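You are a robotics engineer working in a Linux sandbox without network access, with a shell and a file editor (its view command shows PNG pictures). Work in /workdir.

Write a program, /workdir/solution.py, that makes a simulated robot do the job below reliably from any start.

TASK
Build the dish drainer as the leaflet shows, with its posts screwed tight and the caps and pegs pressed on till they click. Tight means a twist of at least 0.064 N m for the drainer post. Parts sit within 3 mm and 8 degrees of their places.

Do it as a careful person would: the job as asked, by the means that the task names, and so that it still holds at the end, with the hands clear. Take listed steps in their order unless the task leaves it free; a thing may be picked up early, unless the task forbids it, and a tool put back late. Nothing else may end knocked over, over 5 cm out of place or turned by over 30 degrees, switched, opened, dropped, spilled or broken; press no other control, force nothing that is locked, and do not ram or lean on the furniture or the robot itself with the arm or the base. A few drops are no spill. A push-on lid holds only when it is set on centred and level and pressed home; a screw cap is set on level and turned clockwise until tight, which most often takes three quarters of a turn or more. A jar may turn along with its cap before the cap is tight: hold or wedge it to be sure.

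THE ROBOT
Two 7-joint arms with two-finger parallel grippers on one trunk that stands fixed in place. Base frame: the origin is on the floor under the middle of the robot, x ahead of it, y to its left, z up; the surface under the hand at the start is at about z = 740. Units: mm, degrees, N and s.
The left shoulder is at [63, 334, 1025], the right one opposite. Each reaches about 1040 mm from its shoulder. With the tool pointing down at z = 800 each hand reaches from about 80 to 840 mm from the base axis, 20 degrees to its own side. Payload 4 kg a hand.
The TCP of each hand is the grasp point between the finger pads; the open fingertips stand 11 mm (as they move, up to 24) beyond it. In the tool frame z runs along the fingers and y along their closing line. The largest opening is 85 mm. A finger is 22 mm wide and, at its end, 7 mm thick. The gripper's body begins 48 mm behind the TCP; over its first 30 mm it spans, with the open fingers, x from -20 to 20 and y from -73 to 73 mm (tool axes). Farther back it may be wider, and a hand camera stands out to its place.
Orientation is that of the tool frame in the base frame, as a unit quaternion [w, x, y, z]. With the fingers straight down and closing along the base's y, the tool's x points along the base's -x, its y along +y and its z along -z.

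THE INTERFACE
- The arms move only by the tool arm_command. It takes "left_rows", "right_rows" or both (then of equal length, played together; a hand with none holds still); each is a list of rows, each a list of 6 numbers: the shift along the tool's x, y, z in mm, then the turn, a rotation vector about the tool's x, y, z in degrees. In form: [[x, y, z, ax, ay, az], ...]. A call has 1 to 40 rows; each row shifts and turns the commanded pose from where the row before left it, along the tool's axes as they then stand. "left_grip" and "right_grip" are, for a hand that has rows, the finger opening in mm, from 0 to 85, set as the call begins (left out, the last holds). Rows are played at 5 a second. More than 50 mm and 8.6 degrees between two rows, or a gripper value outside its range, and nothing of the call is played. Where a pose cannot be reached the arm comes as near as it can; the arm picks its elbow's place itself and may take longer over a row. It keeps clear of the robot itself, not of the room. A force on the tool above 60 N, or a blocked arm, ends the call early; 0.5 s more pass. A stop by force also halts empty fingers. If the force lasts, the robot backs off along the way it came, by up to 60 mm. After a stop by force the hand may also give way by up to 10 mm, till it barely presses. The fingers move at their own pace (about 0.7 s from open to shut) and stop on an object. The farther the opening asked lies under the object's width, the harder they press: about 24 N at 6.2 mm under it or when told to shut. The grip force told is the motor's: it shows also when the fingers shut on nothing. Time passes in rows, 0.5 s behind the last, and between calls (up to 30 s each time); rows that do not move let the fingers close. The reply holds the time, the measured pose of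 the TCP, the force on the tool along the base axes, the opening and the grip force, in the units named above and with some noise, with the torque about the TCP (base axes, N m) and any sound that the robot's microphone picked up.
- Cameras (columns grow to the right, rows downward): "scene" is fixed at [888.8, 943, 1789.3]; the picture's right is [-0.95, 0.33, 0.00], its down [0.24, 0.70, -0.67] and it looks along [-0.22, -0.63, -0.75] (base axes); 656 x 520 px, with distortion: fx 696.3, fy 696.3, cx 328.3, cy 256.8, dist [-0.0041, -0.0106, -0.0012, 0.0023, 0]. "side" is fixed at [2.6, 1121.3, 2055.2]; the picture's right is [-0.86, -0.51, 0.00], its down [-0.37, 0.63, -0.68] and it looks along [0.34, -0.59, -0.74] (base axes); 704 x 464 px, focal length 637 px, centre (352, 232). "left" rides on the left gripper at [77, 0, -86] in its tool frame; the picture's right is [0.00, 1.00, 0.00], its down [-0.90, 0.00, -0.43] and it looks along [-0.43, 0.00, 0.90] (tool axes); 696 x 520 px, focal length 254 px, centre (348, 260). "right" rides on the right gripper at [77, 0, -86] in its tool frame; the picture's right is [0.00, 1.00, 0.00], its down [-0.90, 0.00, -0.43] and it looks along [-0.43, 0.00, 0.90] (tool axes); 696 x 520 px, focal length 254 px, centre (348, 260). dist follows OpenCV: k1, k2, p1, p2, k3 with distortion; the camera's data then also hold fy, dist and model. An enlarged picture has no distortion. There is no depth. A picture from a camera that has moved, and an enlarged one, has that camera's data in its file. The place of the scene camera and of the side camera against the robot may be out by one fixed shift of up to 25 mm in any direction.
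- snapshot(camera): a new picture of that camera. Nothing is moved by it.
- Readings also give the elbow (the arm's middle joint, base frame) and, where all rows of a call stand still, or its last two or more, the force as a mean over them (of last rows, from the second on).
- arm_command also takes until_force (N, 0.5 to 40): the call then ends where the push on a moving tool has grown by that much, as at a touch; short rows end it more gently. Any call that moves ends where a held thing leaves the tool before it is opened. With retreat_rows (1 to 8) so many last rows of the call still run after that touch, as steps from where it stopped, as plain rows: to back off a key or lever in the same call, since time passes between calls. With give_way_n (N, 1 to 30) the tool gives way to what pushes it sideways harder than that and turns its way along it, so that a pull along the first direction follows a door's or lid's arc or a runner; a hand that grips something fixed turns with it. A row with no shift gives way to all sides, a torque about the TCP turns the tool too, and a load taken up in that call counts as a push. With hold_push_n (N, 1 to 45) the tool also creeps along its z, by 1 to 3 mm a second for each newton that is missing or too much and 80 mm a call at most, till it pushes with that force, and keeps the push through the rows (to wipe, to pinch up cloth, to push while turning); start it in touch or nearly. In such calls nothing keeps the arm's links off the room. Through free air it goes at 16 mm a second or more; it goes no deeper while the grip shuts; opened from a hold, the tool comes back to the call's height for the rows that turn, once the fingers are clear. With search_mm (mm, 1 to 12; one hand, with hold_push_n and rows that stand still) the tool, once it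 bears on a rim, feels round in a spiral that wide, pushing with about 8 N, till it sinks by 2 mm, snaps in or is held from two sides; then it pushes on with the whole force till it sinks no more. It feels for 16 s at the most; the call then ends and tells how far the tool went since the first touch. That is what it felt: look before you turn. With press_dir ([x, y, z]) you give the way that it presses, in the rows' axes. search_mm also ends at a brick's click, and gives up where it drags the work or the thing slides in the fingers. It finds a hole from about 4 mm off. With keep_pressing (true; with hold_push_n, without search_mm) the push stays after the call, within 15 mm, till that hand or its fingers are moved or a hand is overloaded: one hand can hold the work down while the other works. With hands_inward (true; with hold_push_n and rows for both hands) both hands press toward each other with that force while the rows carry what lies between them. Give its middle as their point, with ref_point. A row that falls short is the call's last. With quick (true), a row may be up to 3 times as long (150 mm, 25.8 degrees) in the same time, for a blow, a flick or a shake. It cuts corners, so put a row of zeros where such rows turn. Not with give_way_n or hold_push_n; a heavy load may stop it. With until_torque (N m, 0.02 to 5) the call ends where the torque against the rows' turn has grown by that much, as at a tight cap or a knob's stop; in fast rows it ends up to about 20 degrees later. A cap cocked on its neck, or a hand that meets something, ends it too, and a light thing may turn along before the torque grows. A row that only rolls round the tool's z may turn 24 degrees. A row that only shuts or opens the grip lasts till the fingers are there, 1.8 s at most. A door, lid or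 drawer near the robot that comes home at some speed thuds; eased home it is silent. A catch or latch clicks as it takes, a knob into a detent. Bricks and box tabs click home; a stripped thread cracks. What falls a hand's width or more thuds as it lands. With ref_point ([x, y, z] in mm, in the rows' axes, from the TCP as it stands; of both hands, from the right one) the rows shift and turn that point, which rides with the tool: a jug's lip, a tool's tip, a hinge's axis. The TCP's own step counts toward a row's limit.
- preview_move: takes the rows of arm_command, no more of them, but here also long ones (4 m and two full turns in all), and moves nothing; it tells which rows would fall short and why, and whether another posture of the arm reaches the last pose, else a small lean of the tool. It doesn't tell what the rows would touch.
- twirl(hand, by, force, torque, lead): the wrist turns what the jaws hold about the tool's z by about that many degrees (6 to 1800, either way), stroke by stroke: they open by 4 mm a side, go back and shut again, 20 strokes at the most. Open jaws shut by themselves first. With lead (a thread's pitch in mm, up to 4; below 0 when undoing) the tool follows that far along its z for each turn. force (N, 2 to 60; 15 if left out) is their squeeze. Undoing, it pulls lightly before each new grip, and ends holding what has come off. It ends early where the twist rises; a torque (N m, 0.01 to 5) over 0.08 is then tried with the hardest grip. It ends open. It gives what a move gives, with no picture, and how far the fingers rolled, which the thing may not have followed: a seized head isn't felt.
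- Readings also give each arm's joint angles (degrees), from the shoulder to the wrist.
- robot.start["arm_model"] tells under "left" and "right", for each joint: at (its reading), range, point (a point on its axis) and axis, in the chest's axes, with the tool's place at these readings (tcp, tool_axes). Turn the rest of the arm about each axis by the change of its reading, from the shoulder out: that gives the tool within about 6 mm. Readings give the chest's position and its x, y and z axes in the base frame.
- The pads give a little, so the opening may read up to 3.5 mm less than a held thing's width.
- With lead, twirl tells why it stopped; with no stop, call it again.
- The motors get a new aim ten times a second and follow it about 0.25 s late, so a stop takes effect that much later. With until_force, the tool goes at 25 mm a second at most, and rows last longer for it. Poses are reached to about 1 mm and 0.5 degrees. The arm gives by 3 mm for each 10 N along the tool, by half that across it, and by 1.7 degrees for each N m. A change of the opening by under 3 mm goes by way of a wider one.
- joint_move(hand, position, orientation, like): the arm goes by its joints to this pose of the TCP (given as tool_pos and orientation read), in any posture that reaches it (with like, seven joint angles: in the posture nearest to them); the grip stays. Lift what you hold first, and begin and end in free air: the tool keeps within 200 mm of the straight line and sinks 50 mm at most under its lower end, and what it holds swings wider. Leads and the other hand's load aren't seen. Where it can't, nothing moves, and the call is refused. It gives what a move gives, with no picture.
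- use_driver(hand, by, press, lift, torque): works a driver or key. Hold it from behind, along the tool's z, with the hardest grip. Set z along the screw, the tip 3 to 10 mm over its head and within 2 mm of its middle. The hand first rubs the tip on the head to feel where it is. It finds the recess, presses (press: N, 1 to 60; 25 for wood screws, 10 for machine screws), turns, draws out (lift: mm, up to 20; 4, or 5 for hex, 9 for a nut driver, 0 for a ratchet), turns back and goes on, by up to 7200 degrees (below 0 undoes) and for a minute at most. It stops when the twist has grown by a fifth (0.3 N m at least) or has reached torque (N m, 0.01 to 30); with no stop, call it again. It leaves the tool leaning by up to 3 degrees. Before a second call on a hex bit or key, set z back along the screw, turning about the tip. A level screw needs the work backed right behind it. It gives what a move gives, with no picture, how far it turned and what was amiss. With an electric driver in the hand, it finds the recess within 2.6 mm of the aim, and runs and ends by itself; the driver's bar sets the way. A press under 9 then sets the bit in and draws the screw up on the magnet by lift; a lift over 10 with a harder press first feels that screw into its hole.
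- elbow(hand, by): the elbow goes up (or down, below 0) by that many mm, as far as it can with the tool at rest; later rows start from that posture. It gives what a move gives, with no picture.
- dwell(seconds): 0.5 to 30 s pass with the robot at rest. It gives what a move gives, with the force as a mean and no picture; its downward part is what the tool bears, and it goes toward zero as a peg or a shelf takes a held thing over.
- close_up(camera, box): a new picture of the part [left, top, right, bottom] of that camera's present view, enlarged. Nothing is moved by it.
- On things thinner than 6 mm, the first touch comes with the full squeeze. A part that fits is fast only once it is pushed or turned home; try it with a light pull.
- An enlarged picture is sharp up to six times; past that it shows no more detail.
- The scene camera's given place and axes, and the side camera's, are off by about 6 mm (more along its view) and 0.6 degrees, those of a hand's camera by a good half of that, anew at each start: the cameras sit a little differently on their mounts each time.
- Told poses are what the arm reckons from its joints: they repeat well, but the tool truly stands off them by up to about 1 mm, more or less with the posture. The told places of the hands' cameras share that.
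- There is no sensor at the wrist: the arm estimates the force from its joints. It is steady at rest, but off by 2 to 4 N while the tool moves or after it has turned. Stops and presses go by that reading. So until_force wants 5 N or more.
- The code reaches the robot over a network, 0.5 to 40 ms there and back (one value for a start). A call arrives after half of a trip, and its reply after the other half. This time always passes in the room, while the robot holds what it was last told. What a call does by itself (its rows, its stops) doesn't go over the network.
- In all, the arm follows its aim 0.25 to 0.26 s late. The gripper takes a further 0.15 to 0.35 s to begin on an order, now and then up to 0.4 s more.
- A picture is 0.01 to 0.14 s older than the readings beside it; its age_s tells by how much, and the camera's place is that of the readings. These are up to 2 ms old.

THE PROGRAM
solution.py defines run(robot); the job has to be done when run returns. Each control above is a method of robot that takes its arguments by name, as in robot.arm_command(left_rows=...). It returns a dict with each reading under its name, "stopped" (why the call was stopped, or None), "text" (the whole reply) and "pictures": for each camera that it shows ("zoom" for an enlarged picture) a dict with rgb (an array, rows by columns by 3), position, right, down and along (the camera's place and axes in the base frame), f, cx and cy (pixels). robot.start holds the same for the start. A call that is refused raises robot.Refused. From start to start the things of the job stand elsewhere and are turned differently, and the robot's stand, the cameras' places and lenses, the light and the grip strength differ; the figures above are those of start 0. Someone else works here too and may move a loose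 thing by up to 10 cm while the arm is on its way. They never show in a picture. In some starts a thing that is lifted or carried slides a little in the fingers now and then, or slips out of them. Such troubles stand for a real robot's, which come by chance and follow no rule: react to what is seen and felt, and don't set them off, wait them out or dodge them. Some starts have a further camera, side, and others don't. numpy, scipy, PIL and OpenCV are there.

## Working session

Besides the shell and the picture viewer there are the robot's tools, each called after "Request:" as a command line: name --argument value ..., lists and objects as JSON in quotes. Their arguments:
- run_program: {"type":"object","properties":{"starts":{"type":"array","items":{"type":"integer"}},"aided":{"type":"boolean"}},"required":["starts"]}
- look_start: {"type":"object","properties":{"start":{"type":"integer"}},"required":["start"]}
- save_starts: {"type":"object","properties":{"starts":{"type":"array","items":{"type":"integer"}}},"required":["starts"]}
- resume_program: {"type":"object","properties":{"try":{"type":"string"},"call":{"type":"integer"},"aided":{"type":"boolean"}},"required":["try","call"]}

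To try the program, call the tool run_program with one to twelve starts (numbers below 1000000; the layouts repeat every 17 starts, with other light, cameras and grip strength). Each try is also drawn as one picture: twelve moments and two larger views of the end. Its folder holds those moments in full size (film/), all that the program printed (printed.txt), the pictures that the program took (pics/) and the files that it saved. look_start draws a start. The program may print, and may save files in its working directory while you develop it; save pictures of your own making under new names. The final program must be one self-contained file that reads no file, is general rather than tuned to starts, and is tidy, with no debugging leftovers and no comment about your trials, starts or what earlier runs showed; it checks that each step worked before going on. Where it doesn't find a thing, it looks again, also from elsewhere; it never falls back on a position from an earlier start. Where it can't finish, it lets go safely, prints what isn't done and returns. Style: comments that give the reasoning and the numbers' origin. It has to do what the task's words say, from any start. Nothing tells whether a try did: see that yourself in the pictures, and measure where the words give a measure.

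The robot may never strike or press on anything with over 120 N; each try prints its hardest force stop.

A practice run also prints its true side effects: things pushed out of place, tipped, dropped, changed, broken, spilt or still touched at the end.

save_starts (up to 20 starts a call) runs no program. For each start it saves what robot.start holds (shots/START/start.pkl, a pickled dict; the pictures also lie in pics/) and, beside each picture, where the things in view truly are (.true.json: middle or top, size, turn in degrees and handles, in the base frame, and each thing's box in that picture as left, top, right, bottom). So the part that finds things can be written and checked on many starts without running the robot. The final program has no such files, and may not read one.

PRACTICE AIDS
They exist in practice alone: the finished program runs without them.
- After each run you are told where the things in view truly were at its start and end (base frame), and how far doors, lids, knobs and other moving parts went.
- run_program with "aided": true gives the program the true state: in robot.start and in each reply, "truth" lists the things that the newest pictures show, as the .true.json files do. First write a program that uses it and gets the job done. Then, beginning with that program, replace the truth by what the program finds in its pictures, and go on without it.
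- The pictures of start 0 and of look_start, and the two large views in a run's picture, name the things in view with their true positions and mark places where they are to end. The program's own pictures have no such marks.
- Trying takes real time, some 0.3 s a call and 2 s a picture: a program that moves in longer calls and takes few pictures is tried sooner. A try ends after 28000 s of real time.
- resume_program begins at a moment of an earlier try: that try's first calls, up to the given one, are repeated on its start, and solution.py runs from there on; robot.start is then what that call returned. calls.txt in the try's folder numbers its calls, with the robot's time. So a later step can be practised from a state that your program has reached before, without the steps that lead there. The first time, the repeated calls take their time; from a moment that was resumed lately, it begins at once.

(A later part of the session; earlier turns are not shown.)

```bash
cd /workdir; cat src/a_shapes.py
```

```text
"""Builds the dish drainer in the leaflet's order: hoops, posts, shelf, caps, pegs, cup.

Every part has a small model of convex pieces. The models are fitted to the edges in the
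hand cameras' pictures and drawn into a height map, against which grasps and paths are
checked. Each part is looked at again before the grasp, in the hand, and on its place.
Units are mm, degrees, N and s; a pose is a 4 x 4 matrix in the robot's base frame.
"""
import functools
import itertools
from collections import namedtuple

import cv2
import numpy as np
from scipy.optimize import least_squares
from scipy.spatial import ConvexHull
from scipy.spatial.transform import Rotation

UP = np.array([0.0, 0.0, 1.0])
HANDS = ("left", "right")
TABLE = 740.0


# ---------------------------------------------------------------------------- poses

def pose(shift=(0, 0, 0), turn=(0, 0, 0)):
    """The pose (or stack of poses) of a shift and a rotation vector."""
    shift, turn = np.broadcast_arrays(np.asarray(shift, float), np.asarray(turn, float))
    result = np.zeros(shift.shape[:-1] + (4, 4))
    matrices = Rotation.from_rotvec(np.radians(turn).reshape(-1, 3)).as_matrix()
    result[..., :3, :3] = matrices.reshape(shift.shape + (3,))
    result[..., :3, 3] = shift
    result[..., 3, 3] = 1
    return result


def spin(degrees):
    return pose(turn=np.multiply.outer(degrees, UP))


def raised(T, height):
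    return pose(np.multiply.outer(height, UP)) @ T


def inverse(T):
    return np.linalg.inv(T)


def moved(T, points):
    """Points (n x 3) carried by a pose, or by each of a stack of poses."""
    return np.asarray(points, float) @ np.swapaxes(T[..., :3, :3], -1, -2) + T[..., None, :3, 3]


def turn_of(T):
    return Rotation.from_matrix(T[..., :3, :3]).as_rotvec(degrees=True)


def lean_of(T):
    """The angle between a pose's z axis and the vertical."""
    return np.degrees(np.arccos(np.clip(T[..., 2, 2], -1, 1)))


def yaw_of(T):
    return np.degrees(np.arctan2(T[..., 1, 0], T[..., 0, 0]))


def levelled(T):
    return pose(T[:3, 3]) @ spin(yaw_of(T))


def norm(v):
    return np.linalg.norm(v, axis=-1)


def wrapped(degrees):
    return (degrees + 180) % 360 - 180


# ---------------------------------------------------------------------------- models

def block(x, y, z):
    return np.array(list(itertools.product(x, y, z)), float)


def turned(*profile):
    """A convex body of revolution about z, from (radius, height) pairs."""
    a = np.linspace(0, 2 * np.pi, 32, endpoint=False)
    return np.concatenate([np.c_[r * np.cos(a), r * np.sin(a), 0 * a + z] for r, z in profile])


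def wire(path, radius):
    """The pieces of a round wire along a path in the xz plane."""
    pieces = []
    for (x0, z0), (x1, z1) in zip(path, path[1:]):
        along = pose((x0, 0, z0), (0, np.degrees(np.arctan2(x1 - x0, z1 - z0)), 0))
        pieces.append(moved(along, turned((radius, 0), (radius, np.hypot(x1 - x0, z1 - z0)))))
    return pieces


class Shape:
    """A kind of thing. Its origin is the middle of its underside, with z up as assembled.

    solids:  convex pieces that take up room
    marks:   (colour, convex piece) pairs whose outlines show in a picture
    screens: pieces that may hide the marks
    cores:   points that have the thing's colour from every side; gaps: points that lack it
    rests:   (rotation vector, yaw period) of each way in which it can lie on a table
    """

    def __init__(self, name, colour, solids, cores=(), rests=(), marks=None, screens=(), gaps=()):
        self.name, self.colour, self.solids, self.screens = name, colour, solids, screens
        self.marks = [(colour, piece) for piece in solids] if marks is None else marks
        self.cores, self.gaps = np.reshape(cores, (-1, 3)), np.reshape(gaps, (-1, 3))
        self.vertices = np.concatenate(solids)
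        self.middle = (self.vertices.min(0) + self.vertices.max(0)) / 2
        self.faces = [np.unique(ConvexHull(piece).equations.round(5), axis=0) for piece in solids]
        self.rests = [(self.set_down(pose(turn=turn), 0), period) for turn, period in rests]

    def set_down(self, T, support):
        return raised(T, support - moved(T, self.vertices)[:, 2].min())

    def centre(self, T):
        return moved(T, [self.middle])[..., 0, :]


def on_axis(*heights):
    return [(0, 0, z) for z in heights]


# All sizes below were measured in close-ups of the parts, from several sides.
HOLES = [(-138 + 31 * k, y, 27.3) for k in range(5) for y in (-45, 45)]
STUDS = [(x, y, 26.5) for x in (138, 40) for y in (-88, 88)]
TRAY = block((-160, 160), (-110, 110), (0, 19.5))
HOLE_MARKS = [("dark", turned((3, 0)) + hole) for hole in HOLES]
BASE = Shape(
    "base", "dark",
    [block((-160, 160), (-110, 110), (0, 12))]
    + [block((-160, 160), (105 * s, 110 * s), (0, 20)) for s in (-1, 1)]
    + [block((155 * s, 160 * s), (-110, 110), (0, 20)) for s in (-1, 1)]
    + [block((-151, 0), (37 * s, 53 * s), (0, 27.3)) for s in (-1, 1)]
    + [turned((9.5, 0), (9.5, 17), (3, 26.5)) + (x, y, 0) for x, y, _ in STUDS],
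    HOLES, [((0, 0, 0), 360)], HOLE_MARKS + [("plain", TRAY)],
    gaps=[(x + 12, y, z) for x, y, z in HOLES] + [(x, 0.75 * y, z) for x, y, z in HOLES[::3]])

HOOP_HALF = [(45, 0), (45, 64), (42.7, 71.5), (38, 76.4), (30.5, 79)]
HOOP = Shape(
    "hoop", "dark", wire(HOOP_HALF + [(-x, z) for x, z in HOOP_HALF[::-1]], 2.85),
    [(x, 0, 79) for x in (0, -15, 15, -30, 30)]
    + [(x, 0, z) for x in (-45, 45) for z in (25, 43, 61)],
    [((0, 0, 0), 180), ((90, 0, 0), 360)])

POST_PIN = turned((4, 114), (4, 126), (2.5, 128))
POST_BODY = turned((7, 0), (7, 114))
POST = Shape("post", "dark", [POST_BODY, POST_PIN], on_axis(60, 10, 35, 85, 105),
             [((0, 0, 0), 0), ((0, 90, 0), 360)], [("dark", POST_BODY)], [POST_PIN])

CAP = Shape("cap", "pink", [turned((9, 0), (9.8, 4), (9.8, 13.2), (8.5, 18.2), (4.8, 21.8))],
            on_axis(10, 4, 16) + [(5, 0, 10), (-5, 0, 10), (0, 5, 10), (0, -5, 10)],
            [((0, 0, 0), 0), ((0, 90, 0), 360)])

PEG = Shape("peg", "dark",
            [turned((9.4, 0), (9.4, 12), (6, 16)), turned((6.1, 16), (6.1, 65.2), (4.5, 70.7))],
            on_axis(35, 6, 20, 50, 62), [((0, 0, 0), 0), ((0, 87, 0), 360)])

CUP = Shape("cup", "pink", [turned((23, 0), (27, 61)), turned((30, 61), (30, 65)),
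                            turned((27.2, 65), (27.2, 86))],
            on_axis(43, 8, 78) + [(x, y, 43) for x in (-14, 14) for y in (-14, 14)],
            [((0, 0, 0), 0), ((0, 85, 0), 360), ((180, 0, 0), 0)])

SLOTS = [block((x - 1.83, x + 1.83), (y - 14.85, y + 14.85), (4,))
         for x in (-39.5, 39.5, -48.5, 48.5) for y in (-17.55, 17.55, -52.55, 52.55)]
LIPS = [block((61 * s, 64 * s), (-67, 67), (4, 22)) for s in (-1, 1)]
PLATE = block((-64, 64), (-103, 103), (0, 4))
SHELF = Shape("shelf", "dark",
              [PLATE] + LIPS + [turned((4, 4), (4, 14)) + (0, y, 0) for y in (-63, 63)],
              [slot.mean(0) + (0, y, 0) for slot in SLOTS for y in (-9, 9)],
              [((0, 0, 0), 180)], [("dark", slot) for slot in SLOTS], LIPS,
              [(x, y, 4) for x in (-33, 33) for y in (-50, -35, 35, 50)]
              + [(x, y, 4) for x in (-42, 42) for y in (-75, 75)])

# An A3 sheet that leans back on its stand and faces the robot, to within 30 degrees.
LEAN = pose(turn=(0, 30, 0))
LEAFLET = Shape(
    "leaflet", "plain", [moved(LEAN, block((0, 2), (-210, 210), (0, 297)))],
    moved(LEAN, [(0, y, z) for z in (12, 70, 140) for y in (0, -100, 100, -198, 198)]),
    [((0, 0, -30), 60)],
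    gaps=np.r_[moved(LEAN, [(0, y, z) for z in (12, 70, 140) for y in (-222, 222)]),
               [(-10, y, 0) for y in range(-200, 201, 50)]])


def finger_reach(opening):
    """How far the fingertips stand beyond the TCP: they swing on links 57 mm long."""
    return 24 - 0.95 * (57 - np.sqrt(57 ** 2 - (opening / 2 - 5) ** 2))


def gripper_pieces(opening):
    """The fingers, and the rest of the hand, as convex pieces in the tool frame."""
    tip, pad = finger_reach(opening), opening / 2
    fingers, body = [], []
    for s in (-1, 1):
        fingers += [block((-11, 11), (s * pad, s * (pad + 7)), (tip - 6.5, tip)),
                    block((-11, 11), (s * pad, s * (pad + 13.5)), (tip - 38, tip - 6.5))]
        knuckle = block((-14, 14), (s * (pad + 4), s * (pad + 31)), (tip - 46,))
        body += [np.r_[block((-11, 11), (s * pad, s * (pad + 15)), (tip - 28,)), knuckle],
                 np.r_[knuckle, block((-20, 20), (s * 10, s * 73), (-80, -68))]]
    body += [block((-20, 20), (-42, 42), (-102, -52)),
             block((-56, -34), (-25, 25), (-124, -86)),
             turned((44, -100), (48, -330))]
    return fingers, body


CAMERA_PIECES = [block((40, 100), (-16, 16), (-120, -83)), block((36, 80), (-48, 48), (-175, -138))]
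```

```bash
cd /workdir; cat src/b_vision.py
```

```text
# ---------------------------------------------------------------------------- pictures

# The hand camera in the tool frame, as the robot's description gives it.
CAMERA = pose((76.9, 0, -86), (0, -25.5, 0)) @ spin(90)
FOCAL, PICTURE = 254.2, np.array([696, 520])
COLOURS = ("dark", "pink", "plain")
# The least step across an edge that counts, as a share of the brightness there.
LEAST_STEP = np.array([0.14, 0.22, 0.04])

# A grid on the table, wider than both arms reach.
CELL, CORNER, GRID = 2.0, np.array([60.0, -860.0]), (560, 860)


def cell_of(points):
    index = np.rint((np.asarray(points)[..., :2] - CORNER) / CELL).astype(int)
    return np.clip(index[..., 0], 0, GRID[0] - 1), np.clip(index[..., 1], 0, GRID[1] - 1)


class View:
    """One picture of a hand camera. `lens` holds that camera's mounting error and white."""

    def __init__(self, picture, lens, told, opening):
        self.lens, self.told = lens, told
        self.focal = picture["f"]
        self.centre = np.array([picture["cx"], picture["cy"]]) - 0.5
        self.rgb = picture["rgb"]
        self.size = np.array(self.rgb.shape[1::-1])
        self.smooth = np.dstack(self.layers()[:2])
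        self.hand_pieces = [moved(told @ inverse(CAMERA), piece)
                            for piece in sum(gripper_pieces(opening), [])[:-2]]

    @property
    def fingers(self):
        return self.cover(self.hand_pieces, 1 + self.focal / 100)

    @property
    def eye(self):
        return self.told @ self.lens.error

    def project(self, points, eye=None):
        eye = self.eye if eye is None else eye
        local = (points - eye[:3, 3]) @ eye[:3, :3]
        return self.centre + self.focal * local[..., :2] / np.maximum(local[..., 2:], 5)

    def scale(self, points):
        """Pixels per mm at these points."""
        return self.focal / np.maximum((points - self.eye[:3, 3]) @ self.eye[:3, 2], 5)

    def cover(self, pieces, margin=0):
        """A mask of what these pieces cover in the picture."""
        mask = np.zeros(self.rgb.shape[:2], np.uint8)
        for piece in pieces:
            uv = np.clip(self.project(piece), -20000, 20000)
            if (uv.max(0) > 0).all() and (uv.min(0) < self.size).all():
                cv2.fillConvexPoly(mask, cv2.convexHull(np.rint(uv * 8).astype(np.int32)), 1, shift=3)
        return cv2.dilate(mask, np.ones((2 * int(margin) + 1,) * 2)) if margin >= 1 else mask

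    def layers(self):
        """Brightness, and red less green, both smoothed against the grain."""
        rgb = cv2.GaussianBlur(self.rgb.astype(np.float32) / self.lens.white, (0, 0), 0.8)
        return rgb.mean(2), rgb[..., 0] - rgb[..., 1], rgb[..., 0] - rgb[..., 2]

    def sample(self, uv):
        """Brightness and redness at these pixels (rows x columns x 2)."""
        values = cv2.remap(self.smooth, uv.astype(np.float32), None, cv2.INTER_LINEAR,
                           borderMode=cv2.BORDER_REPLICATE)
        return values[..., 0], values[..., 1]

    def share(self, colour):
        """How surely each pixel has this colour, from 0 to 1."""
        light, red, warm = self.layers()
        if colour == "dark":
            # Darker than its surroundings within about 25 mm, so that shade does not count.
            width = 2 * int(self.focal / 25) + 1
            around = cv2.morphologyEx(light, cv2.MORPH_CLOSE, np.ones((width, width)))
            value = np.where(red < 0.5 * light + 5, (0.82 - (light + 3) / (around + 3)) / 0.25, 0)
        elif colour == "pink":
            value = (red / (light + 7) - 0.45) / 0.3
        elif colour == "table":
            value = (-red / (light + 7) - 0.06) / 0.06
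        elif colour == "board":
            value = np.where(red < 0.45 * light, (warm / (light + 7) - 0.28) / 0.1, 0)
        else:
            value = 1 - self.share("table") - self.share("board")
        return np.clip(value, 0, 1).astype(np.float32)

    def from_above(self, image, height):
        """The image thrown onto the level plane at this height, on the table's grid."""
        eye = self.eye
        steps = np.c_[(0, CELL, 0), (CELL, 0, 0), np.r_[CORNER, height] - eye[:3, 3]]
        lens = np.array([[self.focal, 0, self.centre[0]], [0, self.focal, self.centre[1]], UP])
        plane = cv2.warpPerspective(image, lens @ eye[:3, :3].T @ steps, GRID[::-1],
                                    flags=cv2.INTER_LINEAR | cv2.WARP_INVERSE_MAP)
        depth = eye[:3, 2] @ steps
        ahead = np.add.outer(np.arange(GRID[0]) * depth[1], np.arange(GRID[1]) * depth[0])
        return plane * (np.abs(ahead + depth[2] - 400) < 380)


class Evidence:
    """How well several views agree that a point in space has a colour."""

    def __init__(self, views, colour, known=()):
        self.images = []
        for view in views:
            valid = 1 - np.maximum(view.fingers, view.cover(known, 1)).astype(np.float32)
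            self.images.append((view, view.share(colour) * valid, valid))
        self.planes = {}

    def at(self, height):
        height = 2 * round(height / 2)
        if height not in self.planes:
            hits = sum(view.from_above(image, height) for view, image, _ in self.images)
            looks = sum(view.from_above(valid, height) for view, _, valid in self.images)
            self.planes[height] = hits / (looks + 0.2)
        return self.planes[height]


# ---------------------------------------------------------------------------- fitting

Outline = namedtuple("Outline", "points normals colours")
Fit = namedtuple("Fit", "pose agreement count")


def outline(shape, T, view, known=()):
    """Points of the model that lie on its visible outline, with outward normals in the picture."""
    points, normals, colours = [], [], []
    for colour, piece in shape.marks:
        uv = view.project(moved(T, piece))
        order = cv2.convexHull(uv.astype(np.float32), returnPoints=False)[:, 0]
        order = np.r_[order, order[0]]
        sides = np.diff(uv[order], axis=0)
        run = np.r_[0, np.cumsum(norm(sides))]
        count = int(np.clip(run[-1] / (2 + view.focal / 130), 6, 80))
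        at = (np.arange(count) + 0.5) * run[-1] / count
        side = sides[np.clip(np.searchsorted(run, at) - 1, 0, len(sides) - 1)]
        points.append(np.stack([np.interp(at, run, piece[order, k]) for k in range(3)], 1))
        normals.append(side[:, ::-1] * (1, -1) / (norm(side)[:, None] + 1e-9))
        colours.append(np.full(count, COLOURS.index(colour)))
    points, normals, colours = map(np.concatenate, (points, normals, colours))
    own = [piece for colour, piece in shape.marks if colour != "plain"] + list(shape.screens)
    hidden = view.cover([moved(T, piece) for piece in own])
    if shape.colour != "pink":
        # Black on black shows no edge, or the wrong one.
        hidden |= view.fingers | view.cover(known, 1 + view.focal / 400)
    beside = np.rint(view.project(moved(T, points)) + 2 * normals).astype(int)
    good = ((beside > 3) & (beside < view.size - 4)).all(1)
    good[good] = hidden[beside[good, 1], beside[good, 0]] == 0
    return Outline(points[good], normals[good], colours[good])


def edge_strength(view, line, inside, outside):
    """The step from the outside to the inside, in units of the least step that counts."""
    (light_in, red_in), (light_out, red_out) = view.sample(inside), view.sample(outside)
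    colours = line.colours[:, None]
    step = np.where(colours == 0, light_out - light_in, red_in - red_out)
    return step, step / (np.maximum(light_in, light_out) + 10) / LEAST_STEP[colours]


def find_edges(view, line, T, reach):
    """For each outline point the sharpest fitting edge within reach, and whether there is one."""
    world = moved(T, line.points)
    span = np.clip(reach * np.median(view.scale(world)), 2, 30)
    offsets = np.linspace(-span, span, 25)
    normals = line.normals[:, None]
    uv = view.project(world)[:, None] + offsets[:, None] * normals
    half = max(1.3, span / 12)
    step, strength = edge_strength(view, line, uv - half * normals, uv + half * normals)
    rows = np.arange(len(uv))
    best = (step * (1 - 0.4 * (offsets / span) ** 2))[:, 1:-1].argmax(1) + 1
    before, peak, after = step[rows, best - 1], step[rows, best], step[rows, best + 1]
    fine = np.clip(0.5 * (before - after) / np.minimum(before - 2 * peak + after, -1e-6), -2, 2)
    edges = uv[rows, best] + (fine * span / 12)[:, None] * line.normals
    return edges, (strength[rows, best] > 1) & (np.abs(fine) < 2)


def fit(shape, guess, views, spread, axes=None, known=()):
    """The pose near `guess` at which the model's outlines lie on the pictures' edges.

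    `spread` tells how far the guess may be off: three shifts and three turns about the
    thing's middle, along `axes` (the base's if left out).
    """
    spread = np.array(spread, float)
    frame = pose(shape.centre(guess))
    if axes is not None:
        frame[:3, :3] = axes[:3, :3]
    local = inverse(frame) @ guess

    def at(change):
        return frame @ pose(change[..., :3], change[..., 3:]) @ local

    def outlines(change):
        lines = [(view, outline(shape, at(change), view, known)) for view in views]
        return [(view, line) for view, line in lines if len(line.points) > 3]

    # First a coarse draw from the spread, as edges alone would settle on a neighbour.
    change, draw = np.zeros(6), np.random.default_rng(0).normal(size=(700, 6))
    draw[0] = 0
    for share, band in ((1, 2.5), (0.4, 1.8), (0.15, 1.2)) if spread[:3].max() > 1 else ():
        trials = change + draw * spread * share
        poses, score, count = at(trials), 0, 1
        for view, line in outlines(change):
            line = Outline(*(column[::1 + len(line.points) // 70] for column in line))
            uv = view.project(moved(poses, line.points)).swapaxes(0, 1)
            across = max(1.5, band * view.scale(frame[:3, 3])) * line.normals[:, None]
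            strength = edge_strength(view, line, uv - across, uv + across)[1]
            score, count = score + np.clip(strength, -1, 3).sum(0), count + len(uv)
        change = trials[np.argmax(score / count - 0.01 * ((trials / spread) ** 2).sum(1))]

    # Then Gauss-Newton on the edges. A seventh unknown lets the outline swell or shrink.
    state, prior = np.r_[change, 0], np.r_[spread, 0.2] ** -2.0
    nudges = np.r_[np.zeros((1, 6)), np.eye(6) * 0.01]
    agreement = count = 0
    for reach in (3, 2, 1.2, 1.2):
        matched = [(view, line, *find_edges(view, line, at(state[:6]), reach))
                   for view, line in outlines(state[:6])]
        for _ in range(3):
            normal, pull, near = np.diag(prior), -prior * state, []
            for view, line, edges, found in matched:
                world = moved(at(state[:6] + nudges), line.points)
                scale = view.scale(world[0])
                miss = ((view.project(world) - edges) * line.normals).sum(2) / scale
                slope = np.c_[(miss[1:] - miss[0]).T / 0.01, np.ones(len(edges))]
                miss, noise = miss[0] + state[6], np.hypot(0.2, 0.4 / scale)
                # A view's points share its errors, so together they weigh as 30 at most.
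                weight = found * min(1, 30 / (found.sum() + 1)) / noise ** 2
                weight = weight / (1 + (miss / (noise * reach)) ** 2)
                normal, pull = normal + slope.T * weight @ slope, pull - slope.T @ (weight * miss)
                near.append(found / (1 + (miss / (0.5 + 0.9 / scale)) ** 4))
            state = state + np.linalg.solve(normal, pull)
        if near:
            agreement, count = np.concatenate(near).mean(), np.concatenate(near).sum()
    return Fit(at(state[:6]), agreement, count)


def candidates(shape, evidence, rests, supports, area, most):
    """The likeliest poses, by how many of the shape's cores have its colour."""
    found = []
    for (rest, period), support in itertools.product(rests, supports):
        cores = moved(raised(rest, support), np.r_[shape.cores, shape.gaps])
        anchor = cores[0] * (1, 1, 0)
        first = evidence.at(cores[0, 2]) * area
        rows, columns = np.nonzero(first > 0.45)
        keep = np.argsort(-first[rows, columns], kind="stable")[:6000]
        spots = CORNER + CELL * np.c_[rows[keep], columns[keep]]
        # Yaw steps that move the farthest core by 3 mm.
        steps = int(np.radians(period) * norm((cores - anchor)[:, :2]).max() / 3) + 1
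        yaws = np.arange(steps) * period / steps
        offsets = moved(spin(yaws), cores - anchor)
        score = sum(evidence.at(core[2])[cell_of(spots[:, None] + offsets[:, k, :2])]
                    * (1 if k < len(shape.cores) else -1)
                    for k, core in enumerate(cores)) / len(shape.cores)
        taken = []
        for k in np.argsort(-score.max(1)):
            if score[k].max() < 0.35 or len(taken) == most:
                break
            if all(norm(spots[k] - spot) > 12 for spot in taken):
                taken.append(spots[k])
                T = pose((*spots[k], support)) @ spin(yaws[score[k].argmax()]) @ pose(-anchor) @ rest
                found.append((score[k].max(), T))
    return [T for _, T in sorted(found, key=lambda entry: -entry[0])]


def find(shape, views, area, supports, known=(), wanted=1, rests=None, singly=False):
    """Up to `wanted` things of this shape in the area, the surest first.

    With `singly` each view also proposes poses alone: views disagree on a tilted thing.
    """
    rests = shape.rests if rests is None else rests
    groups = [views] + [[view] for view in views if singly and len(views) > 1]
    spread = (2, 2, 5, 5, 5, 3) if singly else (2, 2, 1.5, 1.5, 1.5, 3)
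    fits = []
    for group in groups:
        evidence = Evidence(group, shape.colour, known)
        for guess in candidates(shape, evidence, rests, supports, area, wanted + 1)[:3 * wanted + 1]:
            if len(group) < len(views):
                guess = fit(shape, guess, group, spread, known=known).pose
            fits.append(fit(shape, guess, views, spread, known=known))
    result = []
    for new in sorted(fits, key=lambda each: -each.agreement):
        if new.agreement > 0.4 and new.count > 12 and all(
                norm(shape.centre(new.pose) - shape.centre(old.pose)) > 15 for old in result):
            result.append(new)
    return result[:wanted]


class Lens:
    """What is learnt about one hand camera: how it sits on its mount, and its colour cast."""

    def __init__(self):
        self.error, self.white = np.eye(4), np.ones(3, np.float32)


def calibrate(sightings):
    """Fits the cameras' mounting errors and the base's pose to the rails' holes.

    `sightings` pairs each view with the base's pose as that view alone shows it.
    """
    holes = Shape("holes", "dark", [TRAY], marks=HOLE_MARKS)
    lenses = list(dict.fromkeys(view.lens for view, _ in sightings))
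    edges = []
    for view, T in sightings:
        line = outline(holes, T, view)
        uv, found = find_edges(view, line, T, 1.2)
        edges.append((view, line.points[found], line.normals[found], uv[found]))
    start = levelled(sightings[0][1])
    # The unknowns, each in units of its described error: the base (the table's height is known),
    # the holes' seeming size, each camera's mount, and the arm's own error at each view.
    sizes = np.r_[50, 50, 1, 10, 0.5, np.tile([4, 4, 4, 0.4, 0.4, 0.4], len(lenses)),
                  np.tile([0.5, 0.5, 0.5, 0.1, 0.1, 0.1], len(edges))]

    def unpack(x):
        x = x * sizes
        errors = pose(*x[5:].reshape(-1, 2, 3).swapaxes(0, 1))
        return pose((*start[:2, 3] + x[:2], TABLE + x[2])) @ spin(yaw_of(start) + x[3]), x[4], errors

    def misses(x):
        base, swell, errors = unpack(x)
        result = [x]
        for (view, points, normals, uv), slack in zip(edges, errors[len(lenses):]):
            world = moved(base, points)
            seen = view.project(world, view.told @ slack @ errors[lenses.index(view.lens)])
            result.append((((seen - uv) * normals).sum(1) + swell) / 0.6)
        return np.concatenate(result)

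    base, _, errors = unpack(least_squares(misses, np.zeros(len(sizes)), method="lm").x)
    for lens, error in zip(lenses, errors):
        lens.error = error
    # The tray is a neutral grey.
    for view, T in sightings:
        uv = view.project(moved(T, [(x, y, 10) for x in range(-130, -20, 10) for y in (-15, 0, 15)]))
        columns, rows = np.clip(uv, 0, view.size - 1).astype(int).T
        grey = np.median(view.rgb[rows, columns], 0)
        view.lens.white = np.clip(grey / grey.mean(), 0.85, 1.15).astype(np.float32)
    return base
```

```bash
cd /workdir; cat src/c_plan.py
```

```text
# ---------------------------------------------------------------------------- reach

# From the robot's arm model: shoulders, upper arm, forearm, and from the wrist to the TCP.
SIDE = {"left": 1, "right": -1}
SHOULDER = {hand: np.array([60, 330 * SIDE[hand], 1025.0]) for hand in HANDS}
UPPER_ARM, FOREARM, WRIST = 420.8, 314.4, 309.5
DOWN = pose(turn=(0, 180, 0))
Posture = namedtuple("Posture", "reach twist bend roll")


def wrist_of(tools):
    return tools[..., :3, 3] - WRIST * tools[..., :3, 2]


def posture(hand, tools):
    """The wrist's distance from the shoulder, and joints 5, 6 and 7, with the elbow up."""
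    arm = wrist_of(tools) - SHOULDER[hand]
    reach = norm(arm)
    corner = (FOREARM ** 2 + reach ** 2 - UPPER_ARM ** 2) / (2 * FOREARM * reach)
    slope = np.degrees(np.arccos(arm[..., 2] / reach) + np.arccos(np.clip(corner, -1, 1)))
    forearm = (spin(np.degrees(np.arctan2(arm[..., 1], arm[..., 0])))
               @ pose(turn=np.multiply.outer(slope, (0, 1, 0))))
    M = np.swapaxes(forearm[..., :3, :3], -1, -2) @ tools[..., :3, :3]
    return Posture(reach, np.degrees(np.arctan2(M[..., 1, 2], M[..., 0, 2])),
                   np.degrees(np.arccos(np.clip(M[..., 2, 2], -1, 1))),
                   SIDE[hand] * np.degrees(np.arctan2(-M[..., 2, 1], M[..., 2, 0])))


def strain(hand, tools):
    """A cost for these poses, roughly in seconds; infinite where a joint nears its end."""
    reach, twist, bend, roll = posture(hand, tools)
    able = ((reach > 300) & (reach < 722) & (np.abs(twist) < 95) & (bend > 18) & (bend < 112)
            & (np.abs(roll) < 160) & (wrist_of(tools)[..., 0] > 150))
    cost = (np.maximum(reach - 690, 0) / 10 + np.maximum(np.abs(roll) - 90, 0) / 25
            + ((180 - lean_of(tools)) / 20) ** 2)
    return np.where(able, cost, np.inf)


def effort(hand, start, tools):
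    """Roughly the seconds that the way from one pose to others takes."""
    return (norm(tools[..., :3, 3] - start[..., :3, 3]) / 300
            + np.abs(posture(hand, tools).roll - posture(hand, start).roll) / 70)


def tilt_and_yaw(tool):
    axis = np.cross(-UP, tool[:3, 2])
    tilt = axis / (norm(axis) + 1e-9) * (180 - lean_of(tool))
    return tilt, yaw_of(pose(turn=-tilt) @ tool @ DOWN)


def way_between(hand, start, goal, roll):
    """Poses from start to goal, turning the way round that keeps joint 7 in its range.

    The wrist goes in a straight line, so it stays in reach. `roll` is joint 7's reading.
    """
    (tilt, yaw), (end_tilt, end_yaw) = tilt_and_yaw(start), tilt_and_yaw(goal)
    ways = []
    for turn in wrapped(end_yaw - yaw) + np.array([0, 360, -360]):
        steps = max(norm(goal[:3, 3] - start[:3, 3]) / 20, abs(turn) / 6, norm(end_tilt - tilt) / 4)
        t = np.linspace(0, 1, int(steps) + 2)[:, None]
        way = pose(turn=tilt + t * (end_tilt - tilt)) @ spin(yaw + t[:, 0] * turn) @ DOWN
        way[:, :3, 3] = (1 - t) * wrist_of(start) + t * wrist_of(goal) + WRIST * way[:, :3, 2]
        rolls = np.unwrap(posture(hand, way).roll, period=360)
        last = rolls[-1] + 360 * round((roll - rolls[0]) / 360)
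        ways.append((max(abs(last), 170), len(ways), way))
    return min(ways)[2]


# ---------------------------------------------------------------------------- room

def surface_points(pieces, spacing):
    points = []
    for piece in pieces:
        for corners in piece[ConvexHull(piece).simplices]:
            n = int(norm(corners - np.roll(corners, 1, 0)).max() / spacing * 1.5) + 1
            shares = [(i, j, n - i - j) for i in range(n + 1) for j in range(n + 1 - i)]
            points.append(np.array(shares) / n @ corners)
    points = np.concatenate(pieces + points)
    return points[np.unique(np.rint(points / spacing), axis=0, return_index=True)[1]]


@functools.lru_cache(None)
def gripper_points(opening):
    fingers, body = gripper_pieces(opening)
    return surface_points(fingers, 4), surface_points(body + CAMERA_PIECES, 14)


@functools.lru_cache(None)
def shape_points(shape):
    return surface_points(shape.solids, 5)


def draw_heights(heights, shape, T):
    """Raises the height map to the top of this thing, 1 mm wider all round."""
    for piece, faces in zip(shape.solids, shape.faces):
        world = moved(T, piece)
        (i0, i1), (j0, j1) = cell_of([world.min(0) - CELL, world.max(0) + CELL])
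        x, y = np.meshgrid(np.arange(i0, i1 + 1), np.arange(j0, j1 + 1), indexing="ij")
        normals = faces[:, :3] @ T[:3, :3].T
        offsets = faces[:, 3] - normals @ T[:3, 3] - norm(normals[:, :2])
        upward = np.where(np.abs(normals[:, 2]) < 1e-4, 1e-4, normals[:, 2])
        levels = -((np.dstack([x, y]) * CELL + CORNER) @ normals[:, :2].T + offsets) / upward
        top = np.minimum(levels[..., upward > 0].min(2), world[:, 2].max())
        inside = top >= levels[..., upward < 0].max(2) - 0.5
        patch = heights[i0:i1 + 1, j0:j1 + 1]
        patch[inside] = np.maximum(patch, top)[inside]


def widened(image, margin):
    size = 2 * int(margin / CELL) + 1
    return cv2.dilate(image, cv2.getStructuringElement(cv2.MORPH_ELLIPSE, (size, size)))


def around(point, radius):
    area = np.zeros(GRID, np.uint8)
    i, j = cell_of(point)
    return cv2.circle(area, (int(j), int(i)), int(radius / CELL), 1, -1)


class Terrain:
    """How high things stand on the table. All moves near things are vertical, so a pose
    that lies above this map can also be reached from above."""

    def __init__(self, ground, things):
        self.heights = ground.copy()
        for shape, T in things:
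            draw_heights(self.heights, shape, T)
        self.maps = {0: self.heights}

    def clearance(self, poses, points, margin=0):
        """How far the points stay above all that stands within the margin of them."""
        if margin not in self.maps:
            self.maps[margin] = widened(self.heights, margin)
        world = moved(poses, points)
        return (world[..., 2] - self.maps[margin][cell_of(world)]).min(-1)

    def hand_clearance(self, tools, opening, margin=0):
        """The same for a hand; its body is known less well than its fingers and gets 8 mm more."""
        fingers, body = gripper_points(round(opening))
        return np.minimum(self.clearance(tools, fingers, margin),
                          self.clearance(tools, body, margin + 8) - 4)


# ---------------------------------------------------------------------------- grips

Grip = namedtuple("Grip", "tool width cost")
Move = namedtuple("Move", "cost hand grip pick place goal")
ROUND, EITHER_WAY = np.arange(0, 360, 15.0), np.array([0, 180.0])
SLANTS = (0, 10, -10, 20, -20, 30, -30, 40, -40)
CROSSWISE = (35, -35, 45, -45, 55, -55, 70, -70, 90, -90, 135, -135)


def grip(point, width, depth, slant=0, offset=0, facing=0, cost=0):
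    """The tool's pose on a part. The fingertips go `depth` beyond the point, which lies
    `offset` from the pads' middle; the tool slants about its closing line."""
    tool = (pose(point) @ spin(facing) @ pose(turn=(0, slant, 0)) @ DOWN
            @ pose((-offset, 0, depth - finger_reach(width))))
    return Grip(tool, width, cost)


def corner_grips(points, width, depths, facings=(0,)):
    """Grips for a part that lies on its side, where only a corner of the pads has room."""
    return [grip(point, width, depth, slant, offset, facing, 8 - depth / 2 + abs(offset) / 4)
            for point in points for depth in depths for slant in CROSSWISE
            for offset in (0, -3, 3, -6, 6) for facing in facings]


def corner_drop(slant):
    """How much lower than its middle a slanted fingertip reaches."""
    return 11 * abs(np.sin(np.radians(slant)))


# For each kind: its grips, and the turns about its z that leave it the same.
GRIPS = {
    HOOP: ([grip((0, 0, 79), 6, 14, slant) for slant in SLANTS]
           + corner_grips([(45, 0, 45)], 6, (2, -1), (90, -90)), EITHER_WAY),
    POST: ([grip((0, 0, 102), 14, 15, slant) for slant in SLANTS]
           + corner_grips([(0, 0, 80)], 14, (5.5, 2)), ROUND),
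    SHELF: ([grip((62.5, 0, 22), 3, 15.5 - corner_drop(slant), slant, 0, facing)
             for slant in SLANTS[:7] for facing in (90, -90)], EITHER_WAY),
    CAP: ([grip((0, 0, 10), 19, depth - corner_drop(slant), slant, cost=7 - depth)
           for slant in SLANTS for depth in (7, 4)]
          + corner_grips([(0, 0, 10), (0, 0, 13)], 19, (7, 5, 3)), ROUND),
    PEG: ([grip((0, 0, 48), 12, 15, slant) for slant in SLANTS]
          + corner_grips([(0, 0, 38)], 12, (5.5, 2)), ROUND),
    CUP: ([grip((0, 0, 76), 54, 9 - corner_drop(slant) / 2, slant) for slant in SLANTS]
          + [grip((0, 0, 48), 52, 12, slant, cost=4) for slant in CROSSWISE], ROUND),
}
# How much wider than the part the fingers open to take it, and to let it go.
TAKE_GAP, LEAVE_GAP = 20, 14


def upright_frame(shape, T):
    """For a round part, the same pose with its y axis level: the fingers close along it."""
    if len(GRIPS[shape][1]) == 2:
        return T
    return T @ spin(np.degrees(np.arctan2(T[2, 1], T[2, 0])))


def pose_costs(hand, tools, width, gap, rise, terrain, floor):
    """The cost of holding a part at these poses and of rising from there; infinite if it can't.

    `floor` is the least room that the fingertips need under them."""
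    cost = (strain(hand, tools) + strain(hand, raised(tools, rise))) / 2
    cost[np.abs(tools[:, 2, 1]) > 0.3] = np.inf
    for opening in (min(width + gap, 85), width):
        able = np.isfinite(cost)
        if able.any():
            room = terrain.hand_clearance(tools[able], opening)
            snug = terrain.hand_clearance(tools[able], opening, 4) < floor
            cost[able] += np.where(room < floor, np.inf, 2.0 * snug)
    return cost


def plan_move(shape, start, goals, terrain, tools, seated):
    """The cheapest hand and grip that take a part from its pose to one of the goals, or None.

    `tools` are the hands' present poses. A seated part may be let go before it is home.
    """
    grips, turns = GRIPS[shape]
    starts = upright_frame(shape, start) @ spin(turns)
    ends = np.concatenate([goal @ spin(turns) for goal in goals])
    best = None
    for hand, each in itertools.product(HANDS, grips):
        if best and each.cost > best.cost:
            continue
        picks, places = starts @ each.tool, ends @ each.tool
        pick_costs = pose_costs(hand, picks, each.width, TAKE_GAP, 70, terrain, 0.9)
        if np.isinf(pick_costs).all():
            continue
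        place_costs = pose_costs(hand, places, each.width, LEAVE_GAP, 40, terrain,
                                 -3 if seated else 0.5)
        costs = ((pick_costs + effort(hand, tools[hand], picks))[:, None] + place_costs
                 + effort(hand, picks[:, None], places) + each.cost)
        i, j = np.unravel_index(costs.argmin(), costs.shape)
        if costs[i, j] < (best.cost if best else np.inf):
            best = Move(costs[i, j], hand, each, picks[i], places[j], ends[j])
    return best


def viewpoints(hand, target, distance):
    """Tool poses that show the target clear of the fingers, and their lines of sight."""
    tilts = pose(turn=[(0, 0, 0), (0, 18, 0), (0, -18, 0), (18, 0, 0), (-18, 0, 0),
                       (0, 36, 0), (0, -36, 0), (36, 0, 0), (-36, 0, 0)])
    rays = np.array([(-x, y, 1) for x in (0, 0.35, 0.75) for y in (0, -0.35, 0.35)
                     if x < 0.7 or y == 0])
    tools = (spin(ROUND)[:, None] @ DOWN @ tilts).reshape(-1, 4, 4)
    sights = moved(tools, rays / norm(rays)[:, None])
    places = target - distance * sights - moved(tools, [CAMERA[:3, 3]])
    tools = (pose(places) @ tools[:, None]).reshape(-1, 4, 4)
    able = np.isfinite(strain(hand, tools))
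    return tools[able], sights.reshape(-1, 3)[able]
```

```bash
cd /workdir; cat dev/off.py dev/t10.py dev/xlib.py mk.sh dev/mont.py
```

```text
import pickle,json,time,sys,glob
for f in sorted(glob.glob('/workdir/src/[a-c]_*.py')): exec(compile(open(f).read(),f,'exec'))
sys.path.insert(0,'/workdir/dev')
from mont import mont
np.set_printoptions(precision=2,suppress=True,linewidth=170)
def q2T(p,q):
    T=pose(p);T[:3,:3]=Rotation.from_quat([q[1],q[2],q[3],q[0]]).as_matrix();return T
def load(path,lenses=None):
    L=pickle.load(open(path,'rb'));lenses=lenses or {h:Lens() for h in HANDS};out=[];off={}
    for tag,h,p,r in L:
        if h not in HANDS: out.append(None);continue
        T=np.eye(4);A=np.c_[p['right'],p['down'],p['along']];U,_,V=np.linalg.svd(A);T[:3,:3]=U@V
        tool=q2T(r[h+'_tool_pos'],r[h+'_orientation'])
        off.setdefault(h,p['position']-(tool@CAMERA)[:3,3]);T[:3,3]=p['position']-off[h]
        v=View(p,lenses[h],T,r[h+'_gripper_width']);v.tag=tag;v.hand=h;v.tool=tool;out.append(v)
    return out,lenses
def truth(s):
    D={}
    for f in glob.glob(f'/workdir/shots/{s%17}/pics/*.true.json'):
        for t in json.load(open(f))['things']: D[(t['name'],tuple(t['centre']))]=t
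    return list(D.values())
def draw(view,items,known=(),mask=True):
    im=view.rgb.copy()
    if mask:
        for c in cv2.findContours(view.fingers,cv2.RETR_LIST,cv2.CHAIN_APPROX_NONE)[0]: cv2.drawContours(im,[c],-1,(0,120,255),1)
    for shape,T in items:
        line=outline(shape,T,view,known)
        if len(line.points)<2: continue
        e,ok=find_edges(view,line,T,1.2)
        for u,k in zip(view.project(moved(T,line.points)),ok): cv2.circle(im,tuple(int(round(v)) for v in u),0 if view.focal<300 else 1,(0,255,0) if k else (255,255,0),-1)
    return im
def calib(V,b):
    S=[]
    for v in V:
        if v is not None and (v.tag in('cal','start','survey') or v.tag.startswith('base')):
            f=fit(BASE,b,[v],(4,4,3,.3,.3,1))
            if f.agreement>.8 and f.count>70: S.append((v,f.pose))
    S[0]=(S[0][0],S[0][1])
    return calibrate(S),S
exec(open('/workdir/dev/t4.py').read().split("if __name__")[0])
ims=[]
for s in (0,4,7,10,14,16):
    V=setup(f'runs/011_start{s}',s);S=[v for v in V if v and v.tag!='cal'];print('== start',s)
    t=time.time()
    green=Evidence(S,'table').at(740)>.5
    n,lab,st,_=cv2.connectedComponentsWithStats(cv2.morphologyEx(green.astype(np.uint8),cv2.MORPH_OPEN,np.ones((7,7))))
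    table=np.zeros(GRID,np.uint8);cv2.fillConvexPoly(table,cv2.convexHull(cv2.findNonZero(np.isin(lab,[k for k in range(1,n) if st[k,4]>2000]).astype(np.uint8))),1)
    area=widened(table,20)
    lat=area*0;lat[::5,::5]=area[::5,::5]
    items=[];known=[]
    C=candidates(LEAFLET,Evidence(S,'plain'),LEAFLET.rests,[740],lat,1)
    f=fit(LEAFLET,C[0],S,(6,6,2,.2,2,1.5));print('leaflet',C[0][:3,3],f.pose[:3,3],turn_of(f.pose),f.agreement.round(2),'%.1f'%(time.time()-t));items.append((LEAFLET,f.pose))
    T=truth(s)
    for sh,n,name in ((POST,4,'post'),(HOOP,5,'hoop'),(SHELF,1,'shelf'),(CUP,1,'cup'),(CAP,4,'cap'),(PEG,2,'peg')):
        t=time.time()
        F=find(sh,S,area,[744,756] if sh is SHELF else [740,748],known,n+1,sh.rests[:1],sh is SHELF)
        out=[]
        for k,f in enumerate(F):
            c=sh.centre(f.pose);tt=[np.array(x['centre']) for x in T if name in x['name']]
            e=min((c-x for x in tt),key=norm) if tt else c
            out.append('%s l%.0f a%.2f n%d'%(e.round(1),lean_of(f.pose),f.agreement,f.count))
            if k<n: items.append((sh,f.pose));known+=[moved(f.pose,p) for p in sh.solids] if sh in(POST,HOOP,CUP,SHELF) else []
        print(' ',name,'%.1fs'%(time.time()-t),' | '.join(out))
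    ims+=[draw(V[k],items)[:400] for k in (6,10,11)]
mont(ims,'tmp/a.png',3,.9)
import numpy as np, pickle, os, time
from scipy.spatial.transform import Rotation as Rot
DOWN=np.diag([-1.,1,-1])
def Rz(a): return Rot.from_euler('z',a,degrees=True).as_matrix()
def Ry(a): return Rot.from_euler('y',a,degrees=True).as_matrix()
def Rx(a): return Rot.from_euler('x',a,degrees=True).as_matrix()
def down(yaw,pitch=0): return Rz(yaw)@DOWN@Ry(pitch)
def q2R(q): return Rot.from_quat([q[1],q[2],q[3],q[0]]).as_matrix()
class X:
    def __init__(s,robot):
        s.r=robot; s.last=robot.start; s.log=[]
    def call(s,name,**k):
        t=time.time()
        r=getattr(s.r,name)(**k)
        if 'left_tool_pos' in r: s.last=r
        s.rt=time.time()-t
        return r
    def pose(s,h): return np.array(s.last[h+'_tool_pos']),q2R(s.last[h+'_orientation'])
    def rows(s,p0,R0,p1,R1,step=45,astep=8):
        rv=Rot.from_matrix(R0.T@R1).as_rotvec(degrees=True)
        n=int(max(1,np.ceil(np.linalg.norm(p1-p0)/step),np.ceil(np.linalg.norm(rv)/astep)))
        out=[];R=R0
        for i in range(n):
            out.append([*map(float,R.T@(p1-p0)/n),*map(float,rv/n)])
            R=R@Rot.from_rotvec(rv/n,degrees=True).as_matrix()
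        return out
    def show(s,h,tag=''):
        r=s.last;p,R=s.pose(h)
        print(tag,h,'t',r['t'],'p',p,'rv',np.round(Rot.from_matrix(R@DOWN).as_rotvec(degrees=True),1),'F',r[h+'_contact_force'],'T',r[h+'_torque'],'w',r[h+'_gripper_width'],r[h+'_finger_force'],'stop',r['stopped'],'rt %.1f'%s.rt)
        ex=[l for l in r['text'].split('\n') if not l.startswith(('left_','right_','chest','t:')) and 'joints allow' not in l]
        if ex: print('    ',' | '.join(ex))
    def move(s,h,p=None,R=None,grip=None,step=45,astep=8,tag='',quiet=False,still=0,**k):
        p0,R0=s.pose(h)
        p=p0 if p is None else np.array(p,float); R=R0 if R is None else R
        rows=s.rows(p0,R0,p,R,step,astep)+[[0]*6]*still
        if grip is not None: k[h+'_grip']=grip
        while rows:
            r=s.call('arm_command',**{h+'_rows':rows[:40]},**k); rows=rows[40:]
            if r['stopped']: break
        if not quiet: s.show(h,tag)
        return r
    def rel(s,h,rows,grip=None,tag='',**k):
        if grip is not None: k[h+'_grip']=grip
        r=s.call('arm_command',**{h+'_rows':rows},**k); s.show(h,tag); return r
    def snap(s,h,tag=''):
        r=s.call('snapshot',camera=h); p=r['pictures'][h]
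        s.log.append((tag,h,p,{k:v for k,v in s.last.items() if k not in('pictures',)})); return p
    def zoom(s,h,box,tag=''):
        r=s.call('close_up',camera=h,box=[int(b) for b in box]); p=r['pictures']['zoom']
        s.log.append((tag,h,p,{k:v for k,v in s.last.items() if k not in('pictures',)})); return p
    def zoom_at(s,h,P,z,tag=''):
        if h in('left','right'):
            p,R=s.pose(h); c=p+R@[77,0,-86]; A=R@np.array([[0,1,0],[-.9013,0,-.4332],[-.4332,0,.9013]]).T
            f,cx,cy,W,H=254.2,348,260,696,520
        else:
            q=s.cams[h]; c=q['position'];A=np.array([q['right'],q['down'],q['along']]).T;f,cx,cy=q['f'],q['cx'],q['cy'];H,W=q['rgb'].shape[:2]
        v=A.T@(np.array(P,float)-c); u=np.array([cx+f*v[0]/v[2],cy+f*v[1]/v[2]])
        w,hh=W/z,H/z
        l=np.clip(u[0]-w/2,0,W-w);t=np.clip(u[1]-hh/2,0,H-hh)
        return s.zoom(h,[l,t,l+w,t+hh],tag)
    def save(s,name='log.pkl'):
        pickle.dump(s.log,open(name,'wb'))

def srs(h,p,R,sw):
    """closed form joints for swivel angles sw (deg)"""
    sg=1 if h=='left' else -1
    S=np.array([60,330*sg,1025.]);W=np.array(p)-309.5*R[:,2];d=W-S;D=np.linalg.norm(d);u=d/D
    a,b=420.8,314.4
    if D>a+b: return None
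    al=(a*a-b*b+D*D)/(2*D);r=np.sqrt(a*a-al*al)
    up=np.array([0,0,1.])-u[2]*u;up/=np.linalg.norm(up);side=np.cross(u,up)
    out=[]
    for s in np.radians(np.atleast_1d(sw)):
        E=al*u+r*(np.cos(s)*up+np.sin(s)*side);z1=E/a;z2=(d-E)/b
        q1=np.degrees(np.arctan2(z1[1],z1[0]));q2=np.degrees(np.arccos(z1[2]))
        M=Rz(q1)@Ry(q2);v=M.T@z2;q3=np.degrees(np.arctan2(v[1],v[0]));q4=np.degrees(np.arccos(np.clip(v[2],-1,1)))
        M=M@Rz(q3)@Ry(q4);N=M.T@R@Rz(180)
        q5=np.degrees(np.arctan2(N[1,2],N[0,2]));q6=np.degrees(np.arccos(N[2,2]));q7=np.degrees(np.arctan2(N[2,1],-N[2,0]))
        out.append([-q1*sg,q2,q3*sg,q4,q5*sg,q6,q7*sg])
    return np.array(out)
def R2q(R):
    q=Rot.from_matrix(R).as_quat();return [float(q[3]),*map(float,q[:3])]
def jm(s,h,p,R,tag='',sw=0,quiet=False):
    q=srs(h,p,R,sw)
    t=s.last['t']
    try:
        r=s.call('joint_move',hand=h,position=[float(v) for v in p],orientation=R2q(R),**({} if q is None else dict(like=[float(v) for v in q[0]])))
    except s.r.Refused as e:
        print('refused',tag,e);return None
    if not quiet:
        s.show(h,tag);print('   want',np.round(p,1),'like',None if q is None else np.round(q[0]),'got',r[h+'_joint angles'],'dt %.1f'%(r['t']-t))
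    return r
X.jm=jm
np.set_printoptions(precision=2,suppress=True,linewidth=150)
def split(R):
    ax=np.cross([0,0,-1.],R[:,2]);n=np.linalg.norm(ax)
    tv=ax/n*np.arctan2(n,-R[2,2]) if n>1e-9 else np.zeros(3)
    M=Rot.from_rotvec(-tv).as_matrix()@R@DOWN
    return tv,np.degrees(np.arctan2(M[1,0],M[0,0]))
def go(s,h,p,R=None,grip=None,tag='',step=50,astep=8.5,quiet=False,still=0,quick=False,**k):
    p0,R0=s.pose(h);p=np.array(p,float);R=R0 if R is None else R
    sg=1 if h=='left' else -1
    t0,y0=split(R0);t1,y1=split(R)
    head=lambda p,R:np.degrees(np.arctan2(*((p-309.5*R[:,2])[:2]-[60,330*sg])[::-1]))
    q7=s.last[h+'_joint angles'][6]*sg
    a0=(y0-head(p0,R0))%360
    a0+=360*np.round((180-q7-a0)/360)
    a1=(y1-head(p,R))%360
    if np.linalg.norm(Rot.from_matrix(R0.T@R).as_rotvec(degrees=True))<25: dy=(y1-y0+180)%360-180
    else: dy=a1-a0+head(p,R)-head(p0,R0)
    if quick: step*=2;astep*=2;k['quick']=True
    n=int(max(1,np.ceil(np.linalg.norm(p-p0)/step),np.ceil(np.hypot(dy,np.degrees(np.linalg.norm(t1-t0)))/astep*1.02)))
    rows=[];Rp=R0
    for i in range(1,n+1):
        Rn=Rot.from_rotvec(t0+(t1-t0)*i/n).as_matrix()@down(y0+dy*i/n)
        rows.append([*map(float,Rp.T@(p-p0)/n),*map(float,Rot.from_matrix(Rp.T@Rn).as_rotvec(degrees=True))]);Rp=Rn
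    rows+=[[0]*6]*still
    if grip is not None: k[h+'_grip']=grip
    t=s.last['t']
    while rows:
        r=s.call('arm_command',**{h+'_rows':rows[:40]},**k); rows=rows[40:]
        if r['stopped']: break
    if not quiet: s.show(h,tag+' n%d dt%.1f err%s'%(n,r['t']-t,s.pose(h)[0]-p))
    return r
X.go=go
#!/bin/bash
cat dev/xlib.py dev/$1.py > solution.py
import sys,pickle,cv2,numpy as np
def mont(ims,out,cols=3,scale=1.0,labels=None):
    ims=[cv2.resize(i,None,fx=scale,fy=scale,interpolation=cv2.INTER_AREA if scale<1 else cv2.INTER_CUBIC) for i in ims]
    H=max(i.shape[0] for i in ims);W=max(i.shape[1] for i in ims)
    rows=(len(ims)+cols-1)//cols
    M=np.zeros((rows*H,min(cols,len(ims))*W,3),np.uint8)
    for k,i in enumerate(ims):
        i=np.ascontiguousarray(i)
        if i.ndim==2: i=np.dstack([i]*3)
        if labels: cv2.putText(i,str(labels[k]),(4,16),0,.55,(255,255,0),1)
        M[k//cols*H:k//cols*H+i.shape[0],k%cols*W:k%cols*W+i.shape[1]]=i
    cv2.imwrite(out,M[...,::-1])
if __name__=='__main__':
    L=pickle.load(open(sys.argv[1],'rb'))
    idx=eval(sys.argv[2]) if sys.argv[2]!='all' else range(len(L))
    mont([L[i][2]['rgb'] for i in idx],'/workdir/tmp/a.png',int(sys.argv[3]) if len(sys.argv)>3 else 3,float(sys.argv[4]) if len(sys.argv)>4 else 1,[f'{i} {L[i][0]}' for i in idx])
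```

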